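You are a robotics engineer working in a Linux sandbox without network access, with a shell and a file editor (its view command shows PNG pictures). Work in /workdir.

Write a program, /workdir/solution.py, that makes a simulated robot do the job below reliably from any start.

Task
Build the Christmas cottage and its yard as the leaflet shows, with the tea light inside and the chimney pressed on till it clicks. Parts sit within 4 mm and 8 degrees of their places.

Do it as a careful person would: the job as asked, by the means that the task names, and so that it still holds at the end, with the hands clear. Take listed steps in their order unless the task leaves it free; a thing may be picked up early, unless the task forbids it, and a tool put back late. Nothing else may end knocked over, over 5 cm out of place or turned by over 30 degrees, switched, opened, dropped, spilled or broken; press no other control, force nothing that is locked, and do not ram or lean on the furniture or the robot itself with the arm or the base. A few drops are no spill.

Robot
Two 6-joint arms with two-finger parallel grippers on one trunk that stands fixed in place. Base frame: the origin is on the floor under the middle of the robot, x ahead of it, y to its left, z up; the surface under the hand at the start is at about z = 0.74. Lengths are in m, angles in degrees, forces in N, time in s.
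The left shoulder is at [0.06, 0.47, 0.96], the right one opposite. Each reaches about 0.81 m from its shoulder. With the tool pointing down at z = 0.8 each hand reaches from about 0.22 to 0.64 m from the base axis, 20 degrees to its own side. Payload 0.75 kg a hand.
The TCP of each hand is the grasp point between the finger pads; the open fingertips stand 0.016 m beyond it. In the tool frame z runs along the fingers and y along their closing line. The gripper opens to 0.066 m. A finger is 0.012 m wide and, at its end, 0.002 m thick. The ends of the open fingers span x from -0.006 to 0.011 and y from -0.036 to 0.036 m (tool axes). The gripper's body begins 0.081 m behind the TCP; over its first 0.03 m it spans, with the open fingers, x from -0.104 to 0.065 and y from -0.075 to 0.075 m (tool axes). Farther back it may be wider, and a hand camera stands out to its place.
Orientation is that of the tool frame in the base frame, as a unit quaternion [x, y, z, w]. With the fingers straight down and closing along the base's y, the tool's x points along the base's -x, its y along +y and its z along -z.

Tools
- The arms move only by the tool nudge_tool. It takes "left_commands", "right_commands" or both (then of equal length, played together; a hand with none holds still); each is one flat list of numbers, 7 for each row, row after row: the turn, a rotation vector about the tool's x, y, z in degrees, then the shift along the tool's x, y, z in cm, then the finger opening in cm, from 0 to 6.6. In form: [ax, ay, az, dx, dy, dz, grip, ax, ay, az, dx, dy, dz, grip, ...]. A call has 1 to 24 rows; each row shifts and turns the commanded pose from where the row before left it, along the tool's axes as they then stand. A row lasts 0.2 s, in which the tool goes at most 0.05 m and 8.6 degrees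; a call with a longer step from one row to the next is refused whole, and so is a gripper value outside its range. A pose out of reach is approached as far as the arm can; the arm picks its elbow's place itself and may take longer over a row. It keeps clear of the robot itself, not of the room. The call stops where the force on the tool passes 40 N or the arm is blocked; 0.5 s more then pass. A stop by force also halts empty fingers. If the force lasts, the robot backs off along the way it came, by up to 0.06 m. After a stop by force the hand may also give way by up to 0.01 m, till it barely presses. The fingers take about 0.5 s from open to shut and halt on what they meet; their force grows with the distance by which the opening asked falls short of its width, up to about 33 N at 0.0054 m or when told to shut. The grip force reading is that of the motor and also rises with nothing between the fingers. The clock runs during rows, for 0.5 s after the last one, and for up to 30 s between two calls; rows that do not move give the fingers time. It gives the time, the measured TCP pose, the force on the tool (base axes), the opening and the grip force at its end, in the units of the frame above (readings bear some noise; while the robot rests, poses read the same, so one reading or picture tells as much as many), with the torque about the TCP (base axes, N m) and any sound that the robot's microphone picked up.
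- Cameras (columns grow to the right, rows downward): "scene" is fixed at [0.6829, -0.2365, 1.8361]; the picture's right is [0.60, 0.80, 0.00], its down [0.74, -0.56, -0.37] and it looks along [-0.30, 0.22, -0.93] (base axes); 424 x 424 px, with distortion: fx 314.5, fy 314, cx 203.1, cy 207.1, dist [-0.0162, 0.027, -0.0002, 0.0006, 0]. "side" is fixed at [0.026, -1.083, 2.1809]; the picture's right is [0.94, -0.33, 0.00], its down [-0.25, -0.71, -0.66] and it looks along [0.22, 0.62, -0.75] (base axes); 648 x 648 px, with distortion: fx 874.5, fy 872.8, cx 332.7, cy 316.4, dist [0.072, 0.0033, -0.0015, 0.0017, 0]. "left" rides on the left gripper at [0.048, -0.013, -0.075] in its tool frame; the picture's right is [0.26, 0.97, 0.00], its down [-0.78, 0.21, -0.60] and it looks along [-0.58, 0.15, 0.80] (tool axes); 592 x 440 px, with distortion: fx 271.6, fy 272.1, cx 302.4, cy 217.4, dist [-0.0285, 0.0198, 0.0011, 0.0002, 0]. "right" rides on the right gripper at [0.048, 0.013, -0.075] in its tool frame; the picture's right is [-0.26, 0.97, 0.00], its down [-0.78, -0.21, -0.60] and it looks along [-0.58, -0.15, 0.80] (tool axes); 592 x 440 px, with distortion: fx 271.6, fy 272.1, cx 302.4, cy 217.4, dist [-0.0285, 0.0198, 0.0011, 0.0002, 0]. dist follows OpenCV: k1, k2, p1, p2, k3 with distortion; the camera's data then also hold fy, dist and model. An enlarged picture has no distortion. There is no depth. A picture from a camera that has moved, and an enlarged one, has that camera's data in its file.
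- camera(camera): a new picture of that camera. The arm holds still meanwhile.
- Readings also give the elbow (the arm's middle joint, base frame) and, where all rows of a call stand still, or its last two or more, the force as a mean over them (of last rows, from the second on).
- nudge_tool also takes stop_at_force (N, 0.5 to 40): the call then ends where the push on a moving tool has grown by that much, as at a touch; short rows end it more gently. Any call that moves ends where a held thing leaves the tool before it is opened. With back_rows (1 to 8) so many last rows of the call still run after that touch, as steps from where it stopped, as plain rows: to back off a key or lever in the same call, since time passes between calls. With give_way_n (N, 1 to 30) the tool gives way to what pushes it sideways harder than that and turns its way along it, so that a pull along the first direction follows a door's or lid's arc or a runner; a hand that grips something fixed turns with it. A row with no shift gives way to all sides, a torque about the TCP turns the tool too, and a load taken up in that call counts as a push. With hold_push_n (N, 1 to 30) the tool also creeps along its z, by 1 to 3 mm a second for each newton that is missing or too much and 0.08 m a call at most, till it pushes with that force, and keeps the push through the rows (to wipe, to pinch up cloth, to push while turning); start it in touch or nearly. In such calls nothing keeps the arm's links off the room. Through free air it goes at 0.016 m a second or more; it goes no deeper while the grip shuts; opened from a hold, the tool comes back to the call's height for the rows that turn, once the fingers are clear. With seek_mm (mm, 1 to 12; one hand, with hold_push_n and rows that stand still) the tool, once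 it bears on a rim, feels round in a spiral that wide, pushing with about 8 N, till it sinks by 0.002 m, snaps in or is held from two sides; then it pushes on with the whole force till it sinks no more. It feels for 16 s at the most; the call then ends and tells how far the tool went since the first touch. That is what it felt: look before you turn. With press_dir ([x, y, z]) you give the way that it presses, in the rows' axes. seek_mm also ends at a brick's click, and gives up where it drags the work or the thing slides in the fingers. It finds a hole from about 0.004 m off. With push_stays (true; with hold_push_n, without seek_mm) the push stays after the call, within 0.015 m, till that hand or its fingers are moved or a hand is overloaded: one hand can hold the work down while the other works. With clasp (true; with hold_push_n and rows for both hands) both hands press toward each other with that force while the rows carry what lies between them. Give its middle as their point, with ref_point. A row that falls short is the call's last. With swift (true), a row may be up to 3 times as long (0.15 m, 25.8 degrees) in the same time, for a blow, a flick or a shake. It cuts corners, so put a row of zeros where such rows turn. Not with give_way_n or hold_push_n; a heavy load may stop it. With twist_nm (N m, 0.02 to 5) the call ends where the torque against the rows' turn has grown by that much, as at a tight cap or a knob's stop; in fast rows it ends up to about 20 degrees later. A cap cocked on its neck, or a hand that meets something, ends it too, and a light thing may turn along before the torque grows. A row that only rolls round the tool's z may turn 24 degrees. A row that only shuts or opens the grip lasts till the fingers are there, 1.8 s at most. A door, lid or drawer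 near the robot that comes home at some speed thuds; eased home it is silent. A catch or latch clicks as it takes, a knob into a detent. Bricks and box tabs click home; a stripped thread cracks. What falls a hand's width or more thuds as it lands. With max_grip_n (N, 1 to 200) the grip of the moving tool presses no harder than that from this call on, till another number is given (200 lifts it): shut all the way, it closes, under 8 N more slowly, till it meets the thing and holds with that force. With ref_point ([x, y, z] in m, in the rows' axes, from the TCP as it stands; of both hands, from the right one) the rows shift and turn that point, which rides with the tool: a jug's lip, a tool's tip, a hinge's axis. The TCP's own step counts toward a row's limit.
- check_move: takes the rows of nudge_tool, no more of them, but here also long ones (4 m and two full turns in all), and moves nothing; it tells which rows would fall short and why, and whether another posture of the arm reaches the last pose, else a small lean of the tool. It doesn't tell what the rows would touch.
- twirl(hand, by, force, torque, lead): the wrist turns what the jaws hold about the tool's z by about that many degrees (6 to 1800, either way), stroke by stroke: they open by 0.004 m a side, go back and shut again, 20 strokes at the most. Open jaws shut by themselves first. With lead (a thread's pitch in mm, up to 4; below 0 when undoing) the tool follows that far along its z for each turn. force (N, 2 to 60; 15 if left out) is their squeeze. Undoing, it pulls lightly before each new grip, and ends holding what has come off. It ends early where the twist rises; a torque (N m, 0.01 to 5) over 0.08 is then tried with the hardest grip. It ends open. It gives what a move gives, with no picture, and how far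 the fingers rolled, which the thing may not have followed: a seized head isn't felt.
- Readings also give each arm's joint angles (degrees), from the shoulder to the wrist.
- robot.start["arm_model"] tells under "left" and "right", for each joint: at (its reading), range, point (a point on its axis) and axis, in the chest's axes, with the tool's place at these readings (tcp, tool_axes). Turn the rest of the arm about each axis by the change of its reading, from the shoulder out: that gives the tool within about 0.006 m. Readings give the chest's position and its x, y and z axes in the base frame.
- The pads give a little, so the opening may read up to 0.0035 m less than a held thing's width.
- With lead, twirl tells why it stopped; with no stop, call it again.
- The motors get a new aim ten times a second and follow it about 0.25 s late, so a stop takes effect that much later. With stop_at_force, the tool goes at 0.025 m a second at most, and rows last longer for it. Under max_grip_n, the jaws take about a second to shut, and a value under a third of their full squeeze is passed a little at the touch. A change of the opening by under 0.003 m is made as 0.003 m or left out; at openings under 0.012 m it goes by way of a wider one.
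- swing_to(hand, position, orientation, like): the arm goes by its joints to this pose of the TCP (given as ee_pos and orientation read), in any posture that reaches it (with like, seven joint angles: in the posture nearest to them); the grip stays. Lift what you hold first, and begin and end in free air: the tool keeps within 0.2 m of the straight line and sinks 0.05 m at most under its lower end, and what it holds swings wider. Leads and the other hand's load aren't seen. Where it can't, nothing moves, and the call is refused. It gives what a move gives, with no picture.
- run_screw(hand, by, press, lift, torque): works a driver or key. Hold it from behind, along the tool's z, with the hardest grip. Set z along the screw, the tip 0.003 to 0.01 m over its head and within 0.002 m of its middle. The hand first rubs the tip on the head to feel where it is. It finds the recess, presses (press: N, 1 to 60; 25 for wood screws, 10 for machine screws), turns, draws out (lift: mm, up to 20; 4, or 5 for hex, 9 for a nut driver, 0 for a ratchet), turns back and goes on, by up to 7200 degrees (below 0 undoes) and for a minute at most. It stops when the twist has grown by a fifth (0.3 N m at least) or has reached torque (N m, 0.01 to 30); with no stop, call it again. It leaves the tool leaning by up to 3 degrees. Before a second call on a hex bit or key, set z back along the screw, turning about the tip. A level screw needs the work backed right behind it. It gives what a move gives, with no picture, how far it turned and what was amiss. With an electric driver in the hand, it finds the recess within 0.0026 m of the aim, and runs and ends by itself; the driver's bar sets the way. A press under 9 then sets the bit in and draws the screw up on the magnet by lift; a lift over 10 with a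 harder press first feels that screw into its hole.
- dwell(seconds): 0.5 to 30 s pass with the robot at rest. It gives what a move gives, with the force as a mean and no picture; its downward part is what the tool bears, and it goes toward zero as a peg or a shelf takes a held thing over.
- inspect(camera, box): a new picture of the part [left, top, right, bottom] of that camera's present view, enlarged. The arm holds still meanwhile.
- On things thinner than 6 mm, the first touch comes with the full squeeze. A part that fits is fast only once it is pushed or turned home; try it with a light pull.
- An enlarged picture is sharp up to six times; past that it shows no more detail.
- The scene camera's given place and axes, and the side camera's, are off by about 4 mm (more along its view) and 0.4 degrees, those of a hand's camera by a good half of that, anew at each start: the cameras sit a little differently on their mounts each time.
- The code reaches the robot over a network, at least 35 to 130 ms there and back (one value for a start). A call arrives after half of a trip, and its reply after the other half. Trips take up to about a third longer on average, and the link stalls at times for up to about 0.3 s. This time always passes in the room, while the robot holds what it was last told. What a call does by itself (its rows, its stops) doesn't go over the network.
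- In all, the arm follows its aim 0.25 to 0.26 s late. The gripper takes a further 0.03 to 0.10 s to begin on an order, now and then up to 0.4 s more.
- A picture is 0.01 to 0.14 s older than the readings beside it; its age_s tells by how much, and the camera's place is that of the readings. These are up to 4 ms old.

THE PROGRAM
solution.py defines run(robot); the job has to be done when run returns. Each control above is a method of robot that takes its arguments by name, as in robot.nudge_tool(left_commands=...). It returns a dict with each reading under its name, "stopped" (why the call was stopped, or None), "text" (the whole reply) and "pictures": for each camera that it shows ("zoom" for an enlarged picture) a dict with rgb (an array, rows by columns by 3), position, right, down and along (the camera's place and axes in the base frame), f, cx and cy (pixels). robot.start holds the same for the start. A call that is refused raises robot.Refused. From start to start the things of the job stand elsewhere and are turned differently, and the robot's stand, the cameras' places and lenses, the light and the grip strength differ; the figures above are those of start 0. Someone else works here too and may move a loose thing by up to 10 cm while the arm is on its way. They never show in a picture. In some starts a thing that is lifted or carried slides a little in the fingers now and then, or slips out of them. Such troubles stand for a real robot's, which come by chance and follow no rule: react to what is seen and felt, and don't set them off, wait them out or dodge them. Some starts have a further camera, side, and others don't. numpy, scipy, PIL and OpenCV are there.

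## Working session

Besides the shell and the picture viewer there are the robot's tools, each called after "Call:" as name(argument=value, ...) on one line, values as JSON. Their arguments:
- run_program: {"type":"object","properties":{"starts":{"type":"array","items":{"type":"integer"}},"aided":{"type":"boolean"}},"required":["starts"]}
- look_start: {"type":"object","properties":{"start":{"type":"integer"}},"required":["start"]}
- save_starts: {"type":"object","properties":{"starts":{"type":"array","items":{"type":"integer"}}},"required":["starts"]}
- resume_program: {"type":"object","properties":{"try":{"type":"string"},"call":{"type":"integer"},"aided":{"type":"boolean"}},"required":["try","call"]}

Start 0 reads:
time_s: 0.0
left_ee_pos: [0.3064, 0.178, 1.0661]
left_orientation: [0.0, 1.0, 0.004, -0.003]
left_ft_force: [0.5, 0.7, -0.6]
left_ft_torque: [0.02, 0.01, -0.01]
left_opening: 0.066
left_grip_force: 0.0
left_joint angles: [49.8, 4.8, 0.0, 82.9, 0.0, 93.0, 49.8]
left_elbow: [0.115, 0.4051, 1.254]
right_ee_pos: [0.3394, -0.1002, 1.0371]
right_orientation: [-0.001, 1.0, -0.006, -0.004]
right_ft_force: [-0.3, -0.1, -0.7]
right_ft_torque: [0.0, 0.02, 0.02]
right_opening: 0.066
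right_grip_force: 0.0
right_joint angles: [52.9, 21.9, 0.0, 64.2, 0.0, 94.8, 52.8]
right_elbow: [0.1609, -0.3372, 1.2161]
chest position: [0.0001, -0.0001, 0.9601]
chest axes: [[1.0, 0.0, 0.0], [0.0, 1.0, 0.0], [0.0, 0.0, 1.0]]
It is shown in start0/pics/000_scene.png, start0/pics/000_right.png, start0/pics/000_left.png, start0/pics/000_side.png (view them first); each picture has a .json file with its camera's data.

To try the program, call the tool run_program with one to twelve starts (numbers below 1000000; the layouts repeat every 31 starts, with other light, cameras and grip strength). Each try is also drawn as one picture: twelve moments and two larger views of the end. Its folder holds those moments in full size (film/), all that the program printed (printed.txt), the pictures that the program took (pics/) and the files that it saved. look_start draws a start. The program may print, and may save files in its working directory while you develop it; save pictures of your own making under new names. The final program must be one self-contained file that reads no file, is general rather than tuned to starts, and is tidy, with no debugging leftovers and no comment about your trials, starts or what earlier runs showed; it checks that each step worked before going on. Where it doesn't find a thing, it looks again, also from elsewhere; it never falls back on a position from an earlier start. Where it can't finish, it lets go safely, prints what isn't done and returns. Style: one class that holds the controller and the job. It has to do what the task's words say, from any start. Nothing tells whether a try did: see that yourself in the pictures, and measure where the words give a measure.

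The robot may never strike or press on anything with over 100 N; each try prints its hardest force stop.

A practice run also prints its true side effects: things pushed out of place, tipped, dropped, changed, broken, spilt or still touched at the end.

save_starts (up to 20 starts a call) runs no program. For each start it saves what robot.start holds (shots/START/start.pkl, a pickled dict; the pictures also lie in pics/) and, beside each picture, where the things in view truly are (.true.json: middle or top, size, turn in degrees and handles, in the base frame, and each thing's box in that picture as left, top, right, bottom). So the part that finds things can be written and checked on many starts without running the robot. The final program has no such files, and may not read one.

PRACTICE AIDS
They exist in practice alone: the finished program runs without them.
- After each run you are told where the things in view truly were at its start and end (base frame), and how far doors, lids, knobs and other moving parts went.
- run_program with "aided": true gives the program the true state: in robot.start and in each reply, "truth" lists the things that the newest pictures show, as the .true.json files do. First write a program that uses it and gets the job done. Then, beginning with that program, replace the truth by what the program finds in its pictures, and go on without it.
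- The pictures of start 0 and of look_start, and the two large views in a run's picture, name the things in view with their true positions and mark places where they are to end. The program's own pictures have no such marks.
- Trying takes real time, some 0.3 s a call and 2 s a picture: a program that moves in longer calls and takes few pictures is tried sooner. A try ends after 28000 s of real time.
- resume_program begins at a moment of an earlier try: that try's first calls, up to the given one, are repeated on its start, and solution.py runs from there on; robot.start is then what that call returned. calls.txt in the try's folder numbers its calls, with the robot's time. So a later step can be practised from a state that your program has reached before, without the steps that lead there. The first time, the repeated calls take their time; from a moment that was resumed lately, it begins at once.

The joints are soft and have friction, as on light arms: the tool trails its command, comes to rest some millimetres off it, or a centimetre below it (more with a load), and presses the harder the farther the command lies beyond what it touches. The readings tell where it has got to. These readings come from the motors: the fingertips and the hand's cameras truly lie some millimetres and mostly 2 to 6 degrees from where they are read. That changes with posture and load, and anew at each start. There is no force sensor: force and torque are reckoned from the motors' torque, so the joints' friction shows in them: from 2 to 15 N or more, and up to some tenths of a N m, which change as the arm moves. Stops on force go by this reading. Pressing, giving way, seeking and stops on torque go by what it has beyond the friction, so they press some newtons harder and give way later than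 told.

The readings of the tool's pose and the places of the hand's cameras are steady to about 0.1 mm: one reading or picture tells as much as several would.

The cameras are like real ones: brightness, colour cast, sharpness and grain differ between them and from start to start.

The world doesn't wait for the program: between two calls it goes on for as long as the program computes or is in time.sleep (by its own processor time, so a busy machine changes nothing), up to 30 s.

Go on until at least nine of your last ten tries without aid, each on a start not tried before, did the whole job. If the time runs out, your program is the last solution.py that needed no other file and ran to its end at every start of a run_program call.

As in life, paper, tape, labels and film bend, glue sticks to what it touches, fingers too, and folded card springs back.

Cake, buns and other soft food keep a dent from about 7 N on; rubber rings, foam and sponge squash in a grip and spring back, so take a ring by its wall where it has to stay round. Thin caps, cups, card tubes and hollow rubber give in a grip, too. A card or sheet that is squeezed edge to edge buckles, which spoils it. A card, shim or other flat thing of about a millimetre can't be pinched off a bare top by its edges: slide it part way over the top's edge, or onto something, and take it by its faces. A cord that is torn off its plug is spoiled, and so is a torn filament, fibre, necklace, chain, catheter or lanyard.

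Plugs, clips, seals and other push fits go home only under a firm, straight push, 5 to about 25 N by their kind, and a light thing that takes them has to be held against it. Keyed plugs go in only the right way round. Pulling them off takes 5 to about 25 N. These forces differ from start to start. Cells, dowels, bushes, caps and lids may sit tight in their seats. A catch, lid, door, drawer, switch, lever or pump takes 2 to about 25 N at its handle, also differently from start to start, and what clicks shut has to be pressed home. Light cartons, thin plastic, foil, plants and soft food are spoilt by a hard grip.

```bash
cd /workdir; ls -laR . | head -60; for f in start0/pics/*.json; do echo $f; cat $f; echo; done
```

```text
.:
total 16
drwxr-xr-x  4 agent agent 4096 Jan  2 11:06 .
drwxr-xr-x 22 root  root  4096 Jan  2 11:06 ..
drwxr-xr-x  2 agent agent 4096 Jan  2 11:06 pics
drwxr-xr-x  3 agent agent 4096 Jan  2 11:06 start0

./pics:
total 8
drwxr-xr-x 2 agent agent 4096 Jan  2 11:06 .
drwxr-xr-x 4 agent agent 4096 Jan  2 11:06 ..

./start0:
total 12
drwxr-xr-x 3 agent agent 4096 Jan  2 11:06 .
drwxr-xr-x 4 agent agent 4096 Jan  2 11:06 ..
drwxr-xr-x 2 agent agent 4096 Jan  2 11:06 pics

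./start0/pics:
total 1652
drwxr-xr-x 2 agent agent   4096 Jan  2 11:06 .
drwxr-xr-x 3 agent agent   4096 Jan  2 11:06 ..
-rw-r--r-- 1 agent agent    276 Jan  1  1970 000_left.json
-rw-r--r-- 1 agent agent 383956 Jan  1  1970 000_left.png
-rw-r--r-- 1 agent agent    276 Jan  1  1970 000_right.json
-rw-r--r-- 1 agent agent 329950 Jan  1  1970 000_right.png
-rw-r--r-- 1 agent agent    274 Jan  1  1970 000_scene.json
-rw-r--r-- 1 agent agent 300622 Jan  1  1970 000_scene.png
-rw-r--r-- 1 agent agent    273 Jan  1  1970 000_side.json
-rw-r--r-- 1 agent agent 644683 Jan  1  1970 000_side.png
start0/pics/000_left.json
{"position": [0.2584, 0.1647, 1.1405], "right": [-0.2554, 0.9667, 0.0102], "down": [0.7795, 0.1997, 0.5936], "along": [0.5718, 0.1597, -0.8046], "f": 271.6, "cx": 302.4, "cy": 217.4, "fy": 272.1, "dist": [-0.0285, 0.0198, 0.0011, 0.0002, 0], "model": "radial", "age_s": 0.045}
start0/pics/000_right.json
{"position": [0.292, -0.0869, 1.1132], "right": [0.2546, 0.967, -0.013], "down": [0.7801, -0.1974, 0.5938], "along": [0.5717, -0.1612, -0.8045], "f": 271.6, "cx": 302.4, "cy": 217.4, "fy": 272.1, "dist": [-0.0285, 0.0198, 0.0011, 0.0002, 0], "model": "radial", "age_s": 0.035}
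start0/pics/000_scene.json
{"position": [0.6829, -0.2365, 1.8361], "right": [0.5994, 0.8005, 0.0], "down": [0.7426, -0.556, -0.3734], "along": [-0.2989, 0.2238, -0.9277], "f": 314.5, "cx": 203.1, "cy": 207.1, "fy": 314.0, "dist": [-0.0162, 0.027, -0.0002, 0.0006, 0], "model": "radial", "age_s": 0.04}
start0/pics/000_side.json
{"position": [0.026, -1.083, 2.1809], "right": [0.9442, -0.3294, 0.0], "down": [-0.2471, -0.7084, -0.6611], "along": [0.2178, 0.6242, -0.7503], "f": 874.5, "cx": 332.7, "cy": 316.4, "fy": 872.8, "dist": [0.072, 0.0033, -0.0015, 0.0017, 0], "model": "radial", "age_s": 0.03}
```

View /workdir/start0/pics/000_scene.png

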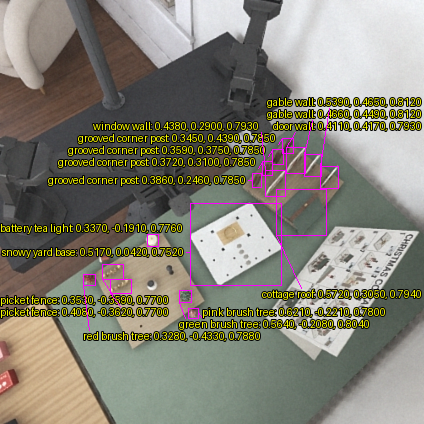

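View /workdir/start0/pics/000_right.png

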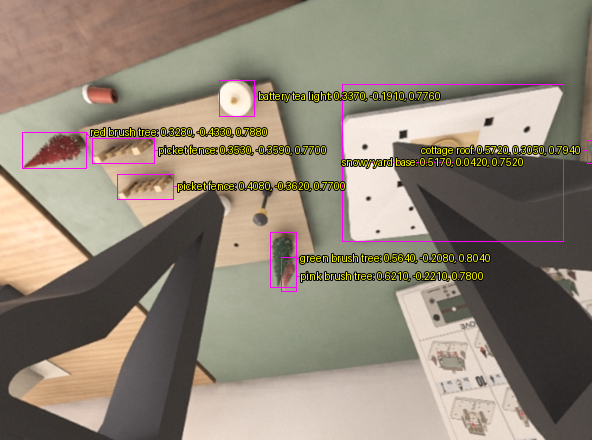

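View /workdir/start0/pics/000_left.png

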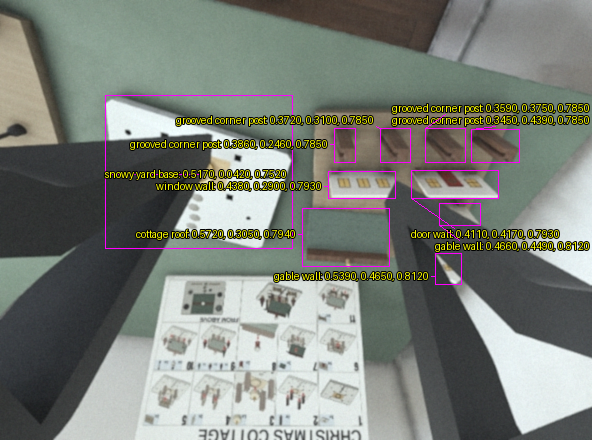

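View /workdir/start0/pics/000_side.png

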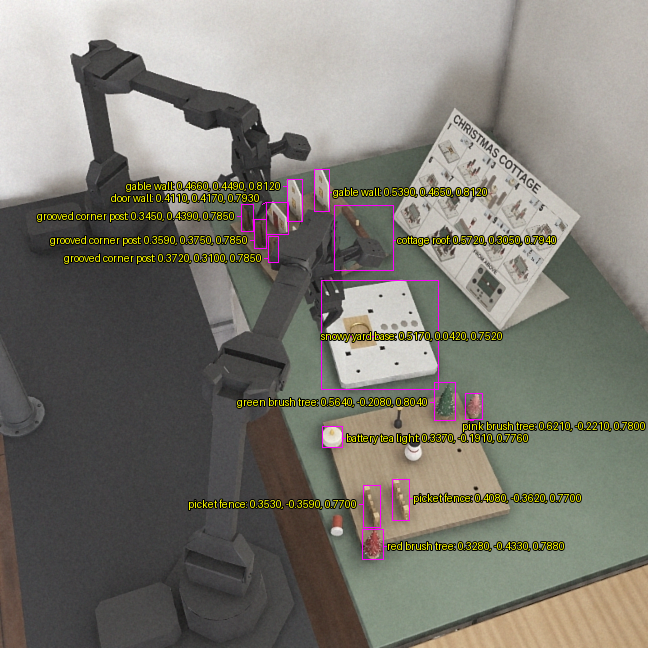

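Call:
save_starts(starts=[0,1,2,3,4,5,6,7,8,9,10,11,12,13,14,15])

```text
shots/0: start.pkl, pics/000_scene.true.json, pics/000_right.true.json, pics/000_left.true.json, pics/000_side.true.json
shots/1: start.pkl, pics/000_scene.true.json, pics/000_right.true.json, pics/000_left.true.json, pics/000_side.true.json
shots/2: start.pkl, pics/000_scene.true.json, pics/000_right.true.json, pics/000_left.true.json, pics/000_side.true.json
shots/3: start.pkl, pics/000_scene.true.json, pics/000_right.true.json, pics/000_left.true.json, pics/000_side.true.json
shots/4: start.pkl, pics/000_scene.true.json, pics/000_right.true.json, pics/000_left.true.json, pics/000_side.true.json
shots/5: start.pkl, pics/000_scene.true.json, pics/000_right.true.json, pics/000_left.true.json, pics/000_side.true.json
shots/6: start.pkl, pics/000_scene.true.json, pics/000_right.true.json, pics/000_left.true.json, pics/000_side.true.json
shots/7: start.pkl, pics/000_scene.true.json, pics/000_right.true.json, pics/000_left.true.json, pics/000_side.true.json
shots/8: start.pkl, pics/000_scene.true.json, pics/000_right.true.json, pics/000_left.true.json, pics/000_side.true.json
shots/9: start.pkl, pics/000_scene.true.json, pics/000_right.true.json, pics/000_left.true.json, pics/000_side.true.json
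shots/10: start.pkl, pics/000_scene.true.json, pics/000_right.true.json, pics/000_left.true.json, pics/000_side.true.json
shots/11: start.pkl, pics/000_scene.true.json, pics/000_right.true.json, pics/000_left.true.json, pics/000_side.true.json
shots/12: start.pkl, pics/000_scene.true.json, pics/000_right.true.json, pics/000_left.true.json, pics/000_side.true.json
shots/13: start.pkl, pics/000_scene.true.json, pics/000_right.true.json, pics/000_left.true.json, pics/000_side.true.json
shots/14: start.pkl, pics/000_scene.true.json, pics/000_right.true.json, pics/000_left.true.json, pics/000_side.true.json
shots/15: start.pkl, pics/000_scene.true.json, pics/000_right.true.json, pics/000_left.true.json, pics/000_side.true.json
```

```bash
cd /workdir; nproc; free -g; python3 -c "
import sys,numpy,scipy,cv2,PIL;print(sys.version,numpy.__version__,scipy.__version__,cv2.__version__,PIL.__version__)"; pip list 2>/dev/null | head -50; which gcc g++ cc
```

```text
2
               total        used        free      shared  buff/cache   available
Mem:               3           0           3           0           0           3
Swap:              0           0           0
3.13.15 (main, Aug  5 2026, 12:25:43) [GCC 15.3.0] 2.3.5 1.16.1 4.12.0 12.3.0which: no gcc in (/usr/local/sbin:/usr/local/bin:/usr/sbin:/usr/bin:/sbin:/bin)
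which: no g++ in (/usr/local/sbin:/usr/local/bin:/usr/sbin:/usr/bin:/sbin:/bin)
which: no cc in (/usr/local/sbin:/usr/local/bin:/usr/sbin:/usr/bin:/sbin:/bin)
```

```bash
cd /workdir; ls shots/0 shots/0/pics; python3 -c "
import pickle,json
s=pickle.load(open('shots/0/start.pkl','rb'))
for k,v in s.items():
    if k=='pictures':
        for c,p in v.items(): print(c,{a:(b.shape if a=='rgb' else b) for a,b in p.items()})
    else: print(k,':',v)
"; for c in scene side right left; do echo $c; python3 -c "
import json
d=json.load(open('shots/0/pics/000_$c.true.json'))
if isinstance(d,list):
    for x in d: print(x)
else: print(d)
"; done
```

```text
shots/0:
pics
start.pkl

shots/0/pics:
000_left.json
000_left.png
000_left.true.json
000_right.json
000_right.png
000_right.true.json
000_scene.json
000_scene.png
000_scene.true.json
000_side.json
000_side.png
000_side.true.json
stopped : None
text : time_s: 0.0
left_ee_pos: [0.3064, 0.178, 1.0661]
left_orientation: [0.0, 1.0, 0.004, -0.003]
left_ft_force: [0.5, 0.7, -0.6]
left_ft_torque: [0.02, 0.01, -0.01]
left_opening: 0.066
left_grip_force: 0.0
left_joint angles: [49.8, 4.8, 0.0, 82.9, 0.0, 93.0, 49.8]
left_elbow: [0.115, 0.4051, 1.254]
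right_ee_pos: [0.3394, -0.1002, 1.0371]
right_orientation: [-0.001, 1.0, -0.006, -0.004]
right_ft_force: [-0.3, -0.1, -0.7]
right_ft_torque: [0.0, 0.02, 0.02]
right_opening: 0.066
right_grip_force: 0.0
right_joint angles: [52.9, 21.9, 0.0, 64.2, 0.0, 94.8, 52.8]
right_elbow: [0.1609, -0.3372, 1.2161]
chest position: [0.0001, -0.0001, 0.9601]
chest axes: [[1.0, 0.0, 0.0], [0.0, 1.0, 0.0], [0.0, 0.0, 1.0]]
time_s : 0.0
left_ee_pos : [0.3064, 0.178, 1.0661]
left_orientation : [0.0, 1.0, 0.004, -0.003]
left_ft_force : [0.5, 0.7, -0.6]
left_ft_torque : [0.02, 0.01, -0.01]
left_opening : 0.066
left_grip_force : 0.0
left_joint angles : [49.8, 4.8, 0.0, 82.9, 0.0, 93.0, 49.8]
left_elbow : [0.115, 0.4051, 1.254]
right_ee_pos : [0.3394, -0.1002, 1.0371]
right_orientation : [-0.001, 1.0, -0.006, -0.004]
right_ft_force : [-0.3, -0.1, -0.7]
right_ft_torque : [0.0, 0.02, 0.02]
right_opening : 0.066
right_grip_force : 0.0
right_joint angles : [52.9, 21.9, 0.0, 64.2, 0.0, 94.8, 52.8]
right_elbow : [0.1609, -0.3372, 1.2161]
chest position : [0.0001, -0.0001, 0.9601]
chest axes : [[1.0, 0.0, 0.0], [0.0, 1.0, 0.0], [0.0, 0.0, 1.0]]
scene {'position': array([ 0.6829, -0.2365,  1.8361]), 'right': array([0.5994, 0.8005, 0.    ]), 'down': array([ 0.7426, -0.556 , -0.3734]), 'along': array([-0.2989,  0.2238, -0.9277]), 'f': 314.5, 'cx': 203.1, 'cy': 207.1, 'fy': 314.0, 'dist': array([-0.0162,  0.027 , -0.0002,  0.0006,  0.    ]), 'model': 'radial', 'age_s': 0.04, 'rgb': (424, 424, 3)}
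right {'position': array([ 0.292 , -0.0869,  1.1132]), 'right': array([ 0.2546,  0.967 , -0.013 ]), 'down': array([ 0.7801, -0.1974,  0.5938]), 'along': array([ 0.5717, -0.1612, -0.8045]), 'f': 271.6, 'cx': 302.4, 'cy': 217.4, 'fy': 272.1, 'dist': array([-0.0285,  0.0198,  0.0011,  0.0002,  0.    ]), 'model': 'radial', 'age_s': 0.035, 'rgb': (440, 592, 3)}
left {'position': array([0.2584, 0.1647, 1.1405]), 'right': array([-0.2554,  0.9667,  0.0102]), 'down': array([0.7795, 0.1997, 0.5936]), 'along': array([ 0.5718,  0.1597, -0.8046]), 'f': 271.6, 'cx': 302.4, 'cy': 217.4, 'fy': 272.1, 'dist': array([-0.0285,  0.0198,  0.0011,  0.0002,  0.    ]), 'model': 'radial', 'age_s': 0.045, 'rgb': (440, 592, 3)}
side {'position': array([ 0.026 , -1.083 ,  2.1809]), 'right': array([ 0.9442, -0.3294,  0.    ]), 'down': array([-0.2471, -0.7084, -0.6611]), 'along': array([ 0.2178,  0.6242, -0.7503]), 'f': 874.5, 'cx': 332.7, 'cy': 316.4, 'fy': 872.8, 'dist': array([ 0.072 ,  0.0033, -0.0015,  0.0017,  0.    ]), 'model': 'radial', 'age_s': 0.03, 'rgb': (648, 648, 3)}
arm_model : {'left': {'at': [49.84, 4.83, 0.0, 82.89, 0.03, 92.97, 49.77], 'range': [[-175.0, 175.0], [-104.0, 70.0], [0.0, 0.0], [2.0, 178.0], [-175.0, 175.0], [-105.0, 126.0], [-175.0, 175.0]], 'point': [[0.06, 0.47, -0.048], [0.06, 0.47, 0.0], [0.06, 0.47, 0.0], [0.1146, 0.4053, 0.2939], [0.2435, 0.2526, 0.3019], [0.3079, 0.1762, 0.3058], [0.307, 0.1772, 0.2011]], 'axis': [[0.0, 0.0, -1.0], [0.7642, 0.6449, 0.0], [0.0, 0.0, 0.0], [0.7642, 0.6449, 0.0], [-0.6444, 0.7636, -0.0398], [0.7643, 0.6449, -0.0005], [0.0082, -0.0089, 0.9999]], 'slides': [False, False, False, False, False, False, False], 'tcp': [0.3063, 0.178, 0.1061], 'tool_axes': [[-1.0, 0.0004, 0.0074], [0.0005, 1.0, 0.0089], [-0.0074, 0.0089, -0.9999]]}, 'right':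 {'at': [52.93, 21.89, 0.0, 64.17, 0.0, 94.77, 52.8], 'range': [[-175.0, 175.0], [-104.0, 70.0], [0.0, 0.0], [2.0, 178.0], [-175.0, 175.0], [-105.0, 126.0], [-175.0, 175.0]], 'point': [[0.06, -0.47, -0.0481], [0.06, -0.47, 0.0], [0.06, -0.47, 0.0], [0.1607, -0.3366, 0.2562], [0.281, -0.1774, 0.2699], [0.3411, -0.0978, 0.2767], [0.3402, -0.099, 0.172]], 'axis': [[0.0, 0.0, 1.0], [-0.798, 0.6027, 0.0], [0.0, 0.0, 0.0], [-0.798, 0.6027, 0.0], [0.6013, 0.7961, 0.0686], [-0.798, 0.6027, 0.0], [-0.0087, -0.0116, -0.9999]], 'slides': [False, False, False, False, False, False, False], 'tcp': [0.3395, -0.1001, 0.077], 'tool_axes': [[-1.0, -0.0016, 0.008], [-0.0017, 0.9999, -0.0116], [-0.0079, -0.0116, -0.9999]]}}
scene
{'time_s': 0.0, 'things': [{'name': 'snowy yard base', 'centre': [0.517, 0.042, 0.752], 'size': [0.26, 0.204, 0.025], 'yaw': 83.0, 'tilt': 0, 'foot_top_z': [0.74, 0.765], 'box': [190, 203, 281, 285]}, {'name': 'grooved corner post', 'centre': [0.345, 0.439, 0.785], 'size': [0.018, 0.018, 0.085], 'yaw': -78.0, 'tilt': 0, 'foot_top_z': [0.743, 0.828], 'box': [282, 138, 293, 153]}, {'name': 'grooved corner post', 'centre': [0.359, 0.375, 0.785], 'size': [0.018, 0.018, 0.085], 'yaw': -78.0, 'tilt': 0, 'foot_top_z': [0.743, 0.828], 'box': [272, 149, 283, 164]}, {'name': 'grooved corner post', 'centre': [0.372, 0.31, 0.785], 'size': [0.018, 0.018, 0.085], 'yaw': -78.0, 'tilt': 0, 'foot_top_z': [0.743, 0.828], 'box': [262, 161, 272, 175]}, {'name': 'grooved corner post', 'centre': [0.386, 0.246, 0.785], 'size': [0.018, 0.018, 0.085], 'yaw': -78.0, 'tilt': 0, 'foot_top_z': [0.743, 0.828], 'box': [252, 173, 261, 187]}, {'name': 'door wall', 'centre': [0.411, 0.417, 0.793], 'size': [0.096, 0.007, 0.07], 'yaw': -78.0, 'tilt': 0, 'foot_top_z': [0.758, 0.828], 'box': [286, 147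, 305, 173]}, {'name': 'window wall', 'centre': [0.438, 0.29, 0.793], 'size': [0.096, 0.004, 0.07], 'yaw': -78.0, 'tilt': 0, 'foot_top_z': [0.758, 0.828], 'box': [265, 170, 285, 196]}, {'name': 'gable wall', 'centre': [0.466, 0.449, 0.812], 'size': [0.064, 0.004, 0.108], 'yaw': -78.0, 'tilt': 0, 'foot_top_z': [0.758, 0.866], 'box': [304, 154, 321, 176]}, {'name': 'gable wall', 'centre': [0.539, 0.465, 0.812], 'size': [0.064, 0.004, 0.108], 'yaw': -78.0, 'tilt': 0, 'foot_top_z': [0.758, 0.866], 'box': [320, 166, 338, 188]}, {'name': 'battery tea light', 'centre': [0.337, -0.191, 0.776], 'size': [0.038, 0.038, 0.036], 'yaw': 23.0, 'tilt': 0, 'foot_top_z': [0.758, 0.794], 'box': [147, 234, 158, 246]}, {'name': 'cottage roof', 'centre': [0.572, 0.305, 0.794], 'size': [0.14, 0.121, 0.072], 'yaw': 96.0, 'tilt': 0, 'foot_top_z': [0.758, 0.83], 'box': [276, 189, 326, 235]}, {'name': 'picket fence', 'centre': [0.353, -0.359, 0.77], 'size': [0.072, 0.009, 0.048], 'yaw': -94.0, 'tilt': 0, 'foot_top_z': [0.746, 0.794], 'box': [102, 264, 123, 279]}, {'name': 'picket fence', 'centre': [0.408, -0.362, 0.77], 'size': [0.072, 0.009, 0.048], 'yaw': -94.0, 'tilt': 0, 'foot_top_z': [0.746, 0.794], 'box': [110, 279, 131, 293]}, {'name': 'green brush tree', 'centre': [0.564, -0.208, 0.804], 'size': [0.042, 0.042, 0.117], 'yaw': -94.0, 'tilt': 0, 'foot_top_z': [0.746, 0.863], 'box': [179, 290, 191, 302]}, {'name': 'pink brush tree', 'centre': [0.621, -0.221, 0.78], 'size': [0.034, 0.034, 0.08], 'yaw': 84.0, 'tilt': 0, 'foot_top_z': [0.74, 0.82], 'box': [188, 308, 198, 318]}, {'name': 'red brush tree', 'centre': [0.328, -0.433, 0.788], 'size': [0.038, 0.038, 0.097], 'yaw': 95.0, 'tilt': 0, 'foot_top_z': [0.74, 0.837], 'box': [83, 274, 95, 285]}]}
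side
{'time_s': 0.0, 'things': [{'name': 'snowy yard base', 'centre': [0.517, 0.042, 0.752], 'size': [0.26, 0.204, 0.025], 'yaw': 83.0, 'tilt': 0, 'foot_top_z': [0.74, 0.765], 'box': [321, 280, 438, 389]}, {'name': 'grooved corner post', 'centre': [0.345, 0.439, 0.785], 'size': [0.018, 0.018, 0.085], 'yaw': -78.0, 'tilt': 0, 'foot_top_z': [0.743, 0.828], 'box': [241, 204, 253, 231]}, {'name': 'grooved corner post', 'centre': [0.359, 0.375, 0.785], 'size': [0.018, 0.018, 0.085], 'yaw': -78.0, 'tilt': 0, 'foot_top_z': [0.743, 0.828], 'box': [254, 219, 266, 248]}, {'name': 'grooved corner post', 'centre': [0.372, 0.31, 0.785], 'size': [0.018, 0.018, 0.085], 'yaw': -78.0, 'tilt': 0, 'foot_top_z': [0.743, 0.828], 'box': [268, 236, 278, 262]}, {'name': 'grooved corner post', 'centre': [0.386, 0.246, 0.785], 'size': [0.018, 0.018, 0.085], 'yaw': -78.0, 'tilt': 0, 'foot_top_z': [0.743, 0.828]}, {'name': 'door wall', 'centre': [0.411, 0.417, 0.793], 'size': [0.096, 0.007, 0.07], 'yaw': -78.0, 'tilt': 0, 'foot_top_z': [0.758, 0.828], 'box': [266, 202, 288, 234]}, {'name': 'window wall', 'centre': [0.438, 0.29, 0.793], 'size': [0.096, 0.004, 0.07], 'yaw': -78.0, 'tilt': 0, 'foot_top_z': [0.758, 0.828]}, {'name': 'gable wall', 'centre': [0.466, 0.449, 0.812], 'size': [0.064, 0.004, 0.108], 'yaw': -78.0, 'tilt': 0, 'foot_top_z': [0.758, 0.866], 'box': [287, 179, 302, 221]}, {'name': 'gable wall', 'centre': [0.539, 0.465, 0.812], 'size': [0.064, 0.004, 0.108], 'yaw': -78.0, 'tilt': 0, 'foot_top_z': [0.758, 0.866], 'box': [314, 169, 329, 211]}, {'name': 'battery tea light', 'centre': [0.337, -0.191, 0.776], 'size': [0.038, 0.038, 0.036], 'yaw': 23.0, 'tilt': 0, 'foot_top_z': [0.758, 0.794], 'box': [322, 426, 342, 447]}, {'name': 'cottage roof', 'centre': [0.572, 0.305, 0.794], 'size':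 [0.14, 0.121, 0.072], 'yaw': 96.0, 'tilt': 0, 'foot_top_z': [0.758, 0.83], 'box': [334, 205, 393, 270]}, {'name': 'picket fence', 'centre': [0.353, -0.359, 0.77], 'size': [0.072, 0.009, 0.048], 'yaw': -94.0, 'tilt': 0, 'foot_top_z': [0.746, 0.794], 'box': [363, 485, 380, 527]}, {'name': 'picket fence', 'centre': [0.408, -0.362, 0.77], 'size': [0.072, 0.009, 0.048], 'yaw': -94.0, 'tilt': 0, 'foot_top_z': [0.746, 0.794], 'box': [392, 479, 409, 520]}, {'name': 'green brush tree', 'centre': [0.564, -0.208, 0.804], 'size': [0.042, 0.042, 0.117], 'yaw': -94.0, 'tilt': 0, 'foot_top_z': [0.746, 0.863], 'box': [434, 382, 455, 420]}, {'name': 'pink brush tree', 'centre': [0.621, -0.221, 0.78], 'size': [0.034, 0.034, 0.08], 'yaw': 84.0, 'tilt': 0, 'foot_top_z': [0.74, 0.82], 'box': [465, 393, 482, 419]}, {'name': 'red brush tree', 'centre': [0.328, -0.433, 0.788], 'size': [0.038, 0.038, 0.097], 'yaw': 95.0, 'tilt': 0, 'foot_top_z': [0.74, 0.837], 'box': [362, 529, 383, 559]}]}
right
{'time_s': 0.0, 'things': [{'name': 'snowy yard base', 'centre': [0.517, 0.042, 0.752], 'size': [0.26, 0.204, 0.025], 'yaw': 83.0, 'tilt': 0, 'foot_top_z': [0.74, 0.765], 'box': [342, 84, 563, 241]}, {'name': 'grooved corner post', 'centre': [0.345, 0.439, 0.785], 'size': [0.018, 0.018, 0.085], 'yaw': -78.0, 'tilt': 0, 'foot_top_z': [0.743, 0.828]}, {'name': 'grooved corner post', 'centre': [0.359, 0.375, 0.785], 'size': [0.018, 0.018, 0.085], 'yaw': -78.0, 'tilt': 0, 'foot_top_z': [0.743, 0.828]}, {'name': 'grooved corner post', 'centre': [0.372, 0.31, 0.785], 'size': [0.018, 0.018, 0.085], 'yaw': -78.0, 'tilt': 0, 'foot_top_z': [0.743, 0.828]}, {'name': 'grooved corner post', 'centre': [0.386, 0.246, 0.785], 'size': [0.018, 0.018, 0.085], 'yaw': -78.0, 'tilt': 0, 'foot_top_z': [0.743, 0.828]}, {'name':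 'door wall', 'centre': [0.411, 0.417, 0.793], 'size': [0.096, 0.007, 0.07], 'yaw': -78.0, 'tilt': 0, 'foot_top_z': [0.758, 0.828]}, {'name': 'window wall', 'centre': [0.438, 0.29, 0.793], 'size': [0.096, 0.004, 0.07], 'yaw': -78.0, 'tilt': 0, 'foot_top_z': [0.758, 0.828]}, {'name': 'gable wall', 'centre': [0.466, 0.449, 0.812], 'size': [0.064, 0.004, 0.108], 'yaw': -78.0, 'tilt': 0, 'foot_top_z': [0.758, 0.866]}, {'name': 'gable wall', 'centre': [0.539, 0.465, 0.812], 'size': [0.064, 0.004, 0.108], 'yaw': -78.0, 'tilt': 0, 'foot_top_z': [0.758, 0.866]}, {'name': 'battery tea light', 'centre': [0.337, -0.191, 0.776], 'size': [0.038, 0.038, 0.036], 'yaw': 23.0, 'tilt': 0, 'foot_top_z': [0.758, 0.794], 'box': [219, 80, 254, 116]}, {'name': 'cottage roof', 'centre': [0.572, 0.305, 0.794], 'size': [0.14, 0.121, 0.072], 'yaw': 96.0, 'tilt': 0, 'foot_top_z': [0.758, 0.83], 'box': [587, 140, 607, 163]}, {'name': 'picket fence', 'centre': [0.353, -0.359, 0.77], 'size': [0.072, 0.009, 0.048], 'yaw': -94.0, 'tilt': 0, 'foot_top_z': [0.746, 0.794], 'box': [92, 138, 154, 163]}, {'name': 'picket fence', 'centre': [0.408, -0.362, 0.77], 'size': [0.072, 0.009, 0.048], 'yaw': -94.0, 'tilt': 0, 'foot_top_z': [0.746, 0.794], 'box': [117, 174, 173, 199]}, {'name': 'green brush tree', 'centre': [0.564, -0.208, 0.804], 'size': [0.042, 0.042, 0.117], 'yaw': -94.0, 'tilt': 0, 'foot_top_z': [0.746, 0.863], 'box': [270, 232, 296, 287]}, {'name': 'pink brush tree', 'centre': [0.621, -0.221, 0.78], 'size': [0.034, 0.034, 0.08], 'yaw': 84.0, 'tilt': 0, 'foot_top_z': [0.74, 0.82], 'box': [281, 257, 296, 291]}, {'name': 'red brush tree', 'centre': [0.328, -0.433, 0.788], 'size': [0.038, 0.038, 0.097], 'yaw': 95.0, 'tilt': 0, 'foot_top_z': [0.74, 0.837], 'box': [22, 132, 86, 168]}]}
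left
{'time_s': 0.0, 'things': [{'name': 'snowy yard base', 'centre': [0.517, 0.042, 0.752], 'size': [0.26, 0.204, 0.025], 'yaw': 83.0, 'tilt': 0, 'foot_top_z': [0.74, 0.765], 'box': [105, 95, 292, 248]}, {'name': 'grooved corner post', 'centre': [0.345, 0.439, 0.785], 'size': [0.018, 0.018, 0.085], 'yaw': -78.0, 'tilt': 0, 'foot_top_z': [0.743, 0.828], 'box': [471, 129, 519, 162]}, {'name': 'grooved corner post', 'centre': [0.359, 0.375, 0.785], 'size': [0.018, 0.018, 0.085], 'yaw': -78.0, 'tilt': 0, 'foot_top_z': [0.743, 0.828], 'box': [425, 128, 465, 162]}, {'name': 'grooved corner post', 'centre': [0.372, 0.31, 0.785], 'size': [0.018, 0.018, 0.085], 'yaw': -78.0, 'tilt': 0, 'foot_top_z': [0.743, 0.828], 'box': [380, 128, 410, 162]}, {'name': 'grooved corner post', 'centre': [0.386, 0.246, 0.785], 'size': [0.018, 0.018, 0.085], 'yaw': -78.0, 'tilt': 0, 'foot_top_z': [0.743, 0.828], 'box': [334, 128, 355, 162]}, {'name': 'door wall', 'centre': [0.411, 0.417, 0.793], 'size': [0.096, 0.007, 0.07], 'yaw': -78.0, 'tilt': 0, 'foot_top_z': [0.758, 0.828], 'box': [411, 170, 498, 198]}, {'name': 'window wall', 'centre': [0.438, 0.29, 0.793], 'size': [0.096, 0.004, 0.07], 'yaw': -78.0, 'tilt': 0, 'foot_top_z': [0.758, 0.828], 'box': [328, 171, 395, 198]}, {'name': 'gable wall', 'centre': [0.466, 0.449, 0.812], 'size': [0.064, 0.004, 0.108], 'yaw': -78.0, 'tilt': 0, 'foot_top_z': [0.758, 0.866], 'box': [439, 203, 480, 225]}, {'name': 'gable wall', 'centre': [0.539, 0.465, 0.812], 'size': [0.064, 0.004, 0.108], 'yaw': -78.0, 'tilt': 0, 'foot_top_z': [0.758, 0.866], 'box': [435, 253, 461, 284]}, {'name': 'battery tea light', 'centre': [0.337, -0.191, 0.776], 'size': [0.038, 0.038, 0.036], 'yaw': 23.0, 'tilt': 0, 'foot_top_z': [0.758, 0.794]}, {'name': 'cottage roof', 'centre': [0.572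, 0.305, 0.794], 'size': [0.14, 0.121, 0.072], 'yaw': 96.0, 'tilt': 0, 'foot_top_z': [0.758, 0.83], 'box': [302, 208, 389, 266]}, {'name': 'picket fence', 'centre': [0.353, -0.359, 0.77], 'size': [0.072, 0.009, 0.048], 'yaw': -94.0, 'tilt': 0, 'foot_top_z': [0.746, 0.794]}, {'name': 'picket fence', 'centre': [0.408, -0.362, 0.77], 'size': [0.072, 0.009, 0.048], 'yaw': -94.0, 'tilt': 0, 'foot_top_z': [0.746, 0.794]}, {'name': 'green brush tree', 'centre': [0.564, -0.208, 0.804], 'size': [0.042, 0.042, 0.117], 'yaw': -94.0, 'tilt': 0, 'foot_top_z': [0.746, 0.863]}, {'name': 'pink brush tree', 'centre': [0.621, -0.221, 0.78], 'size': [0.034, 0.034, 0.08], 'yaw': 84.0, 'tilt': 0, 'foot_top_z': [0.74, 0.82]}, {'name': 'red brush tree', 'centre': [0.328, -0.433, 0.788], 'size': [0.038, 0.038, 0.097], 'yaw': 95.0, 'tilt': 0, 'foot_top_z': [0.74, 0.837]}]}
```

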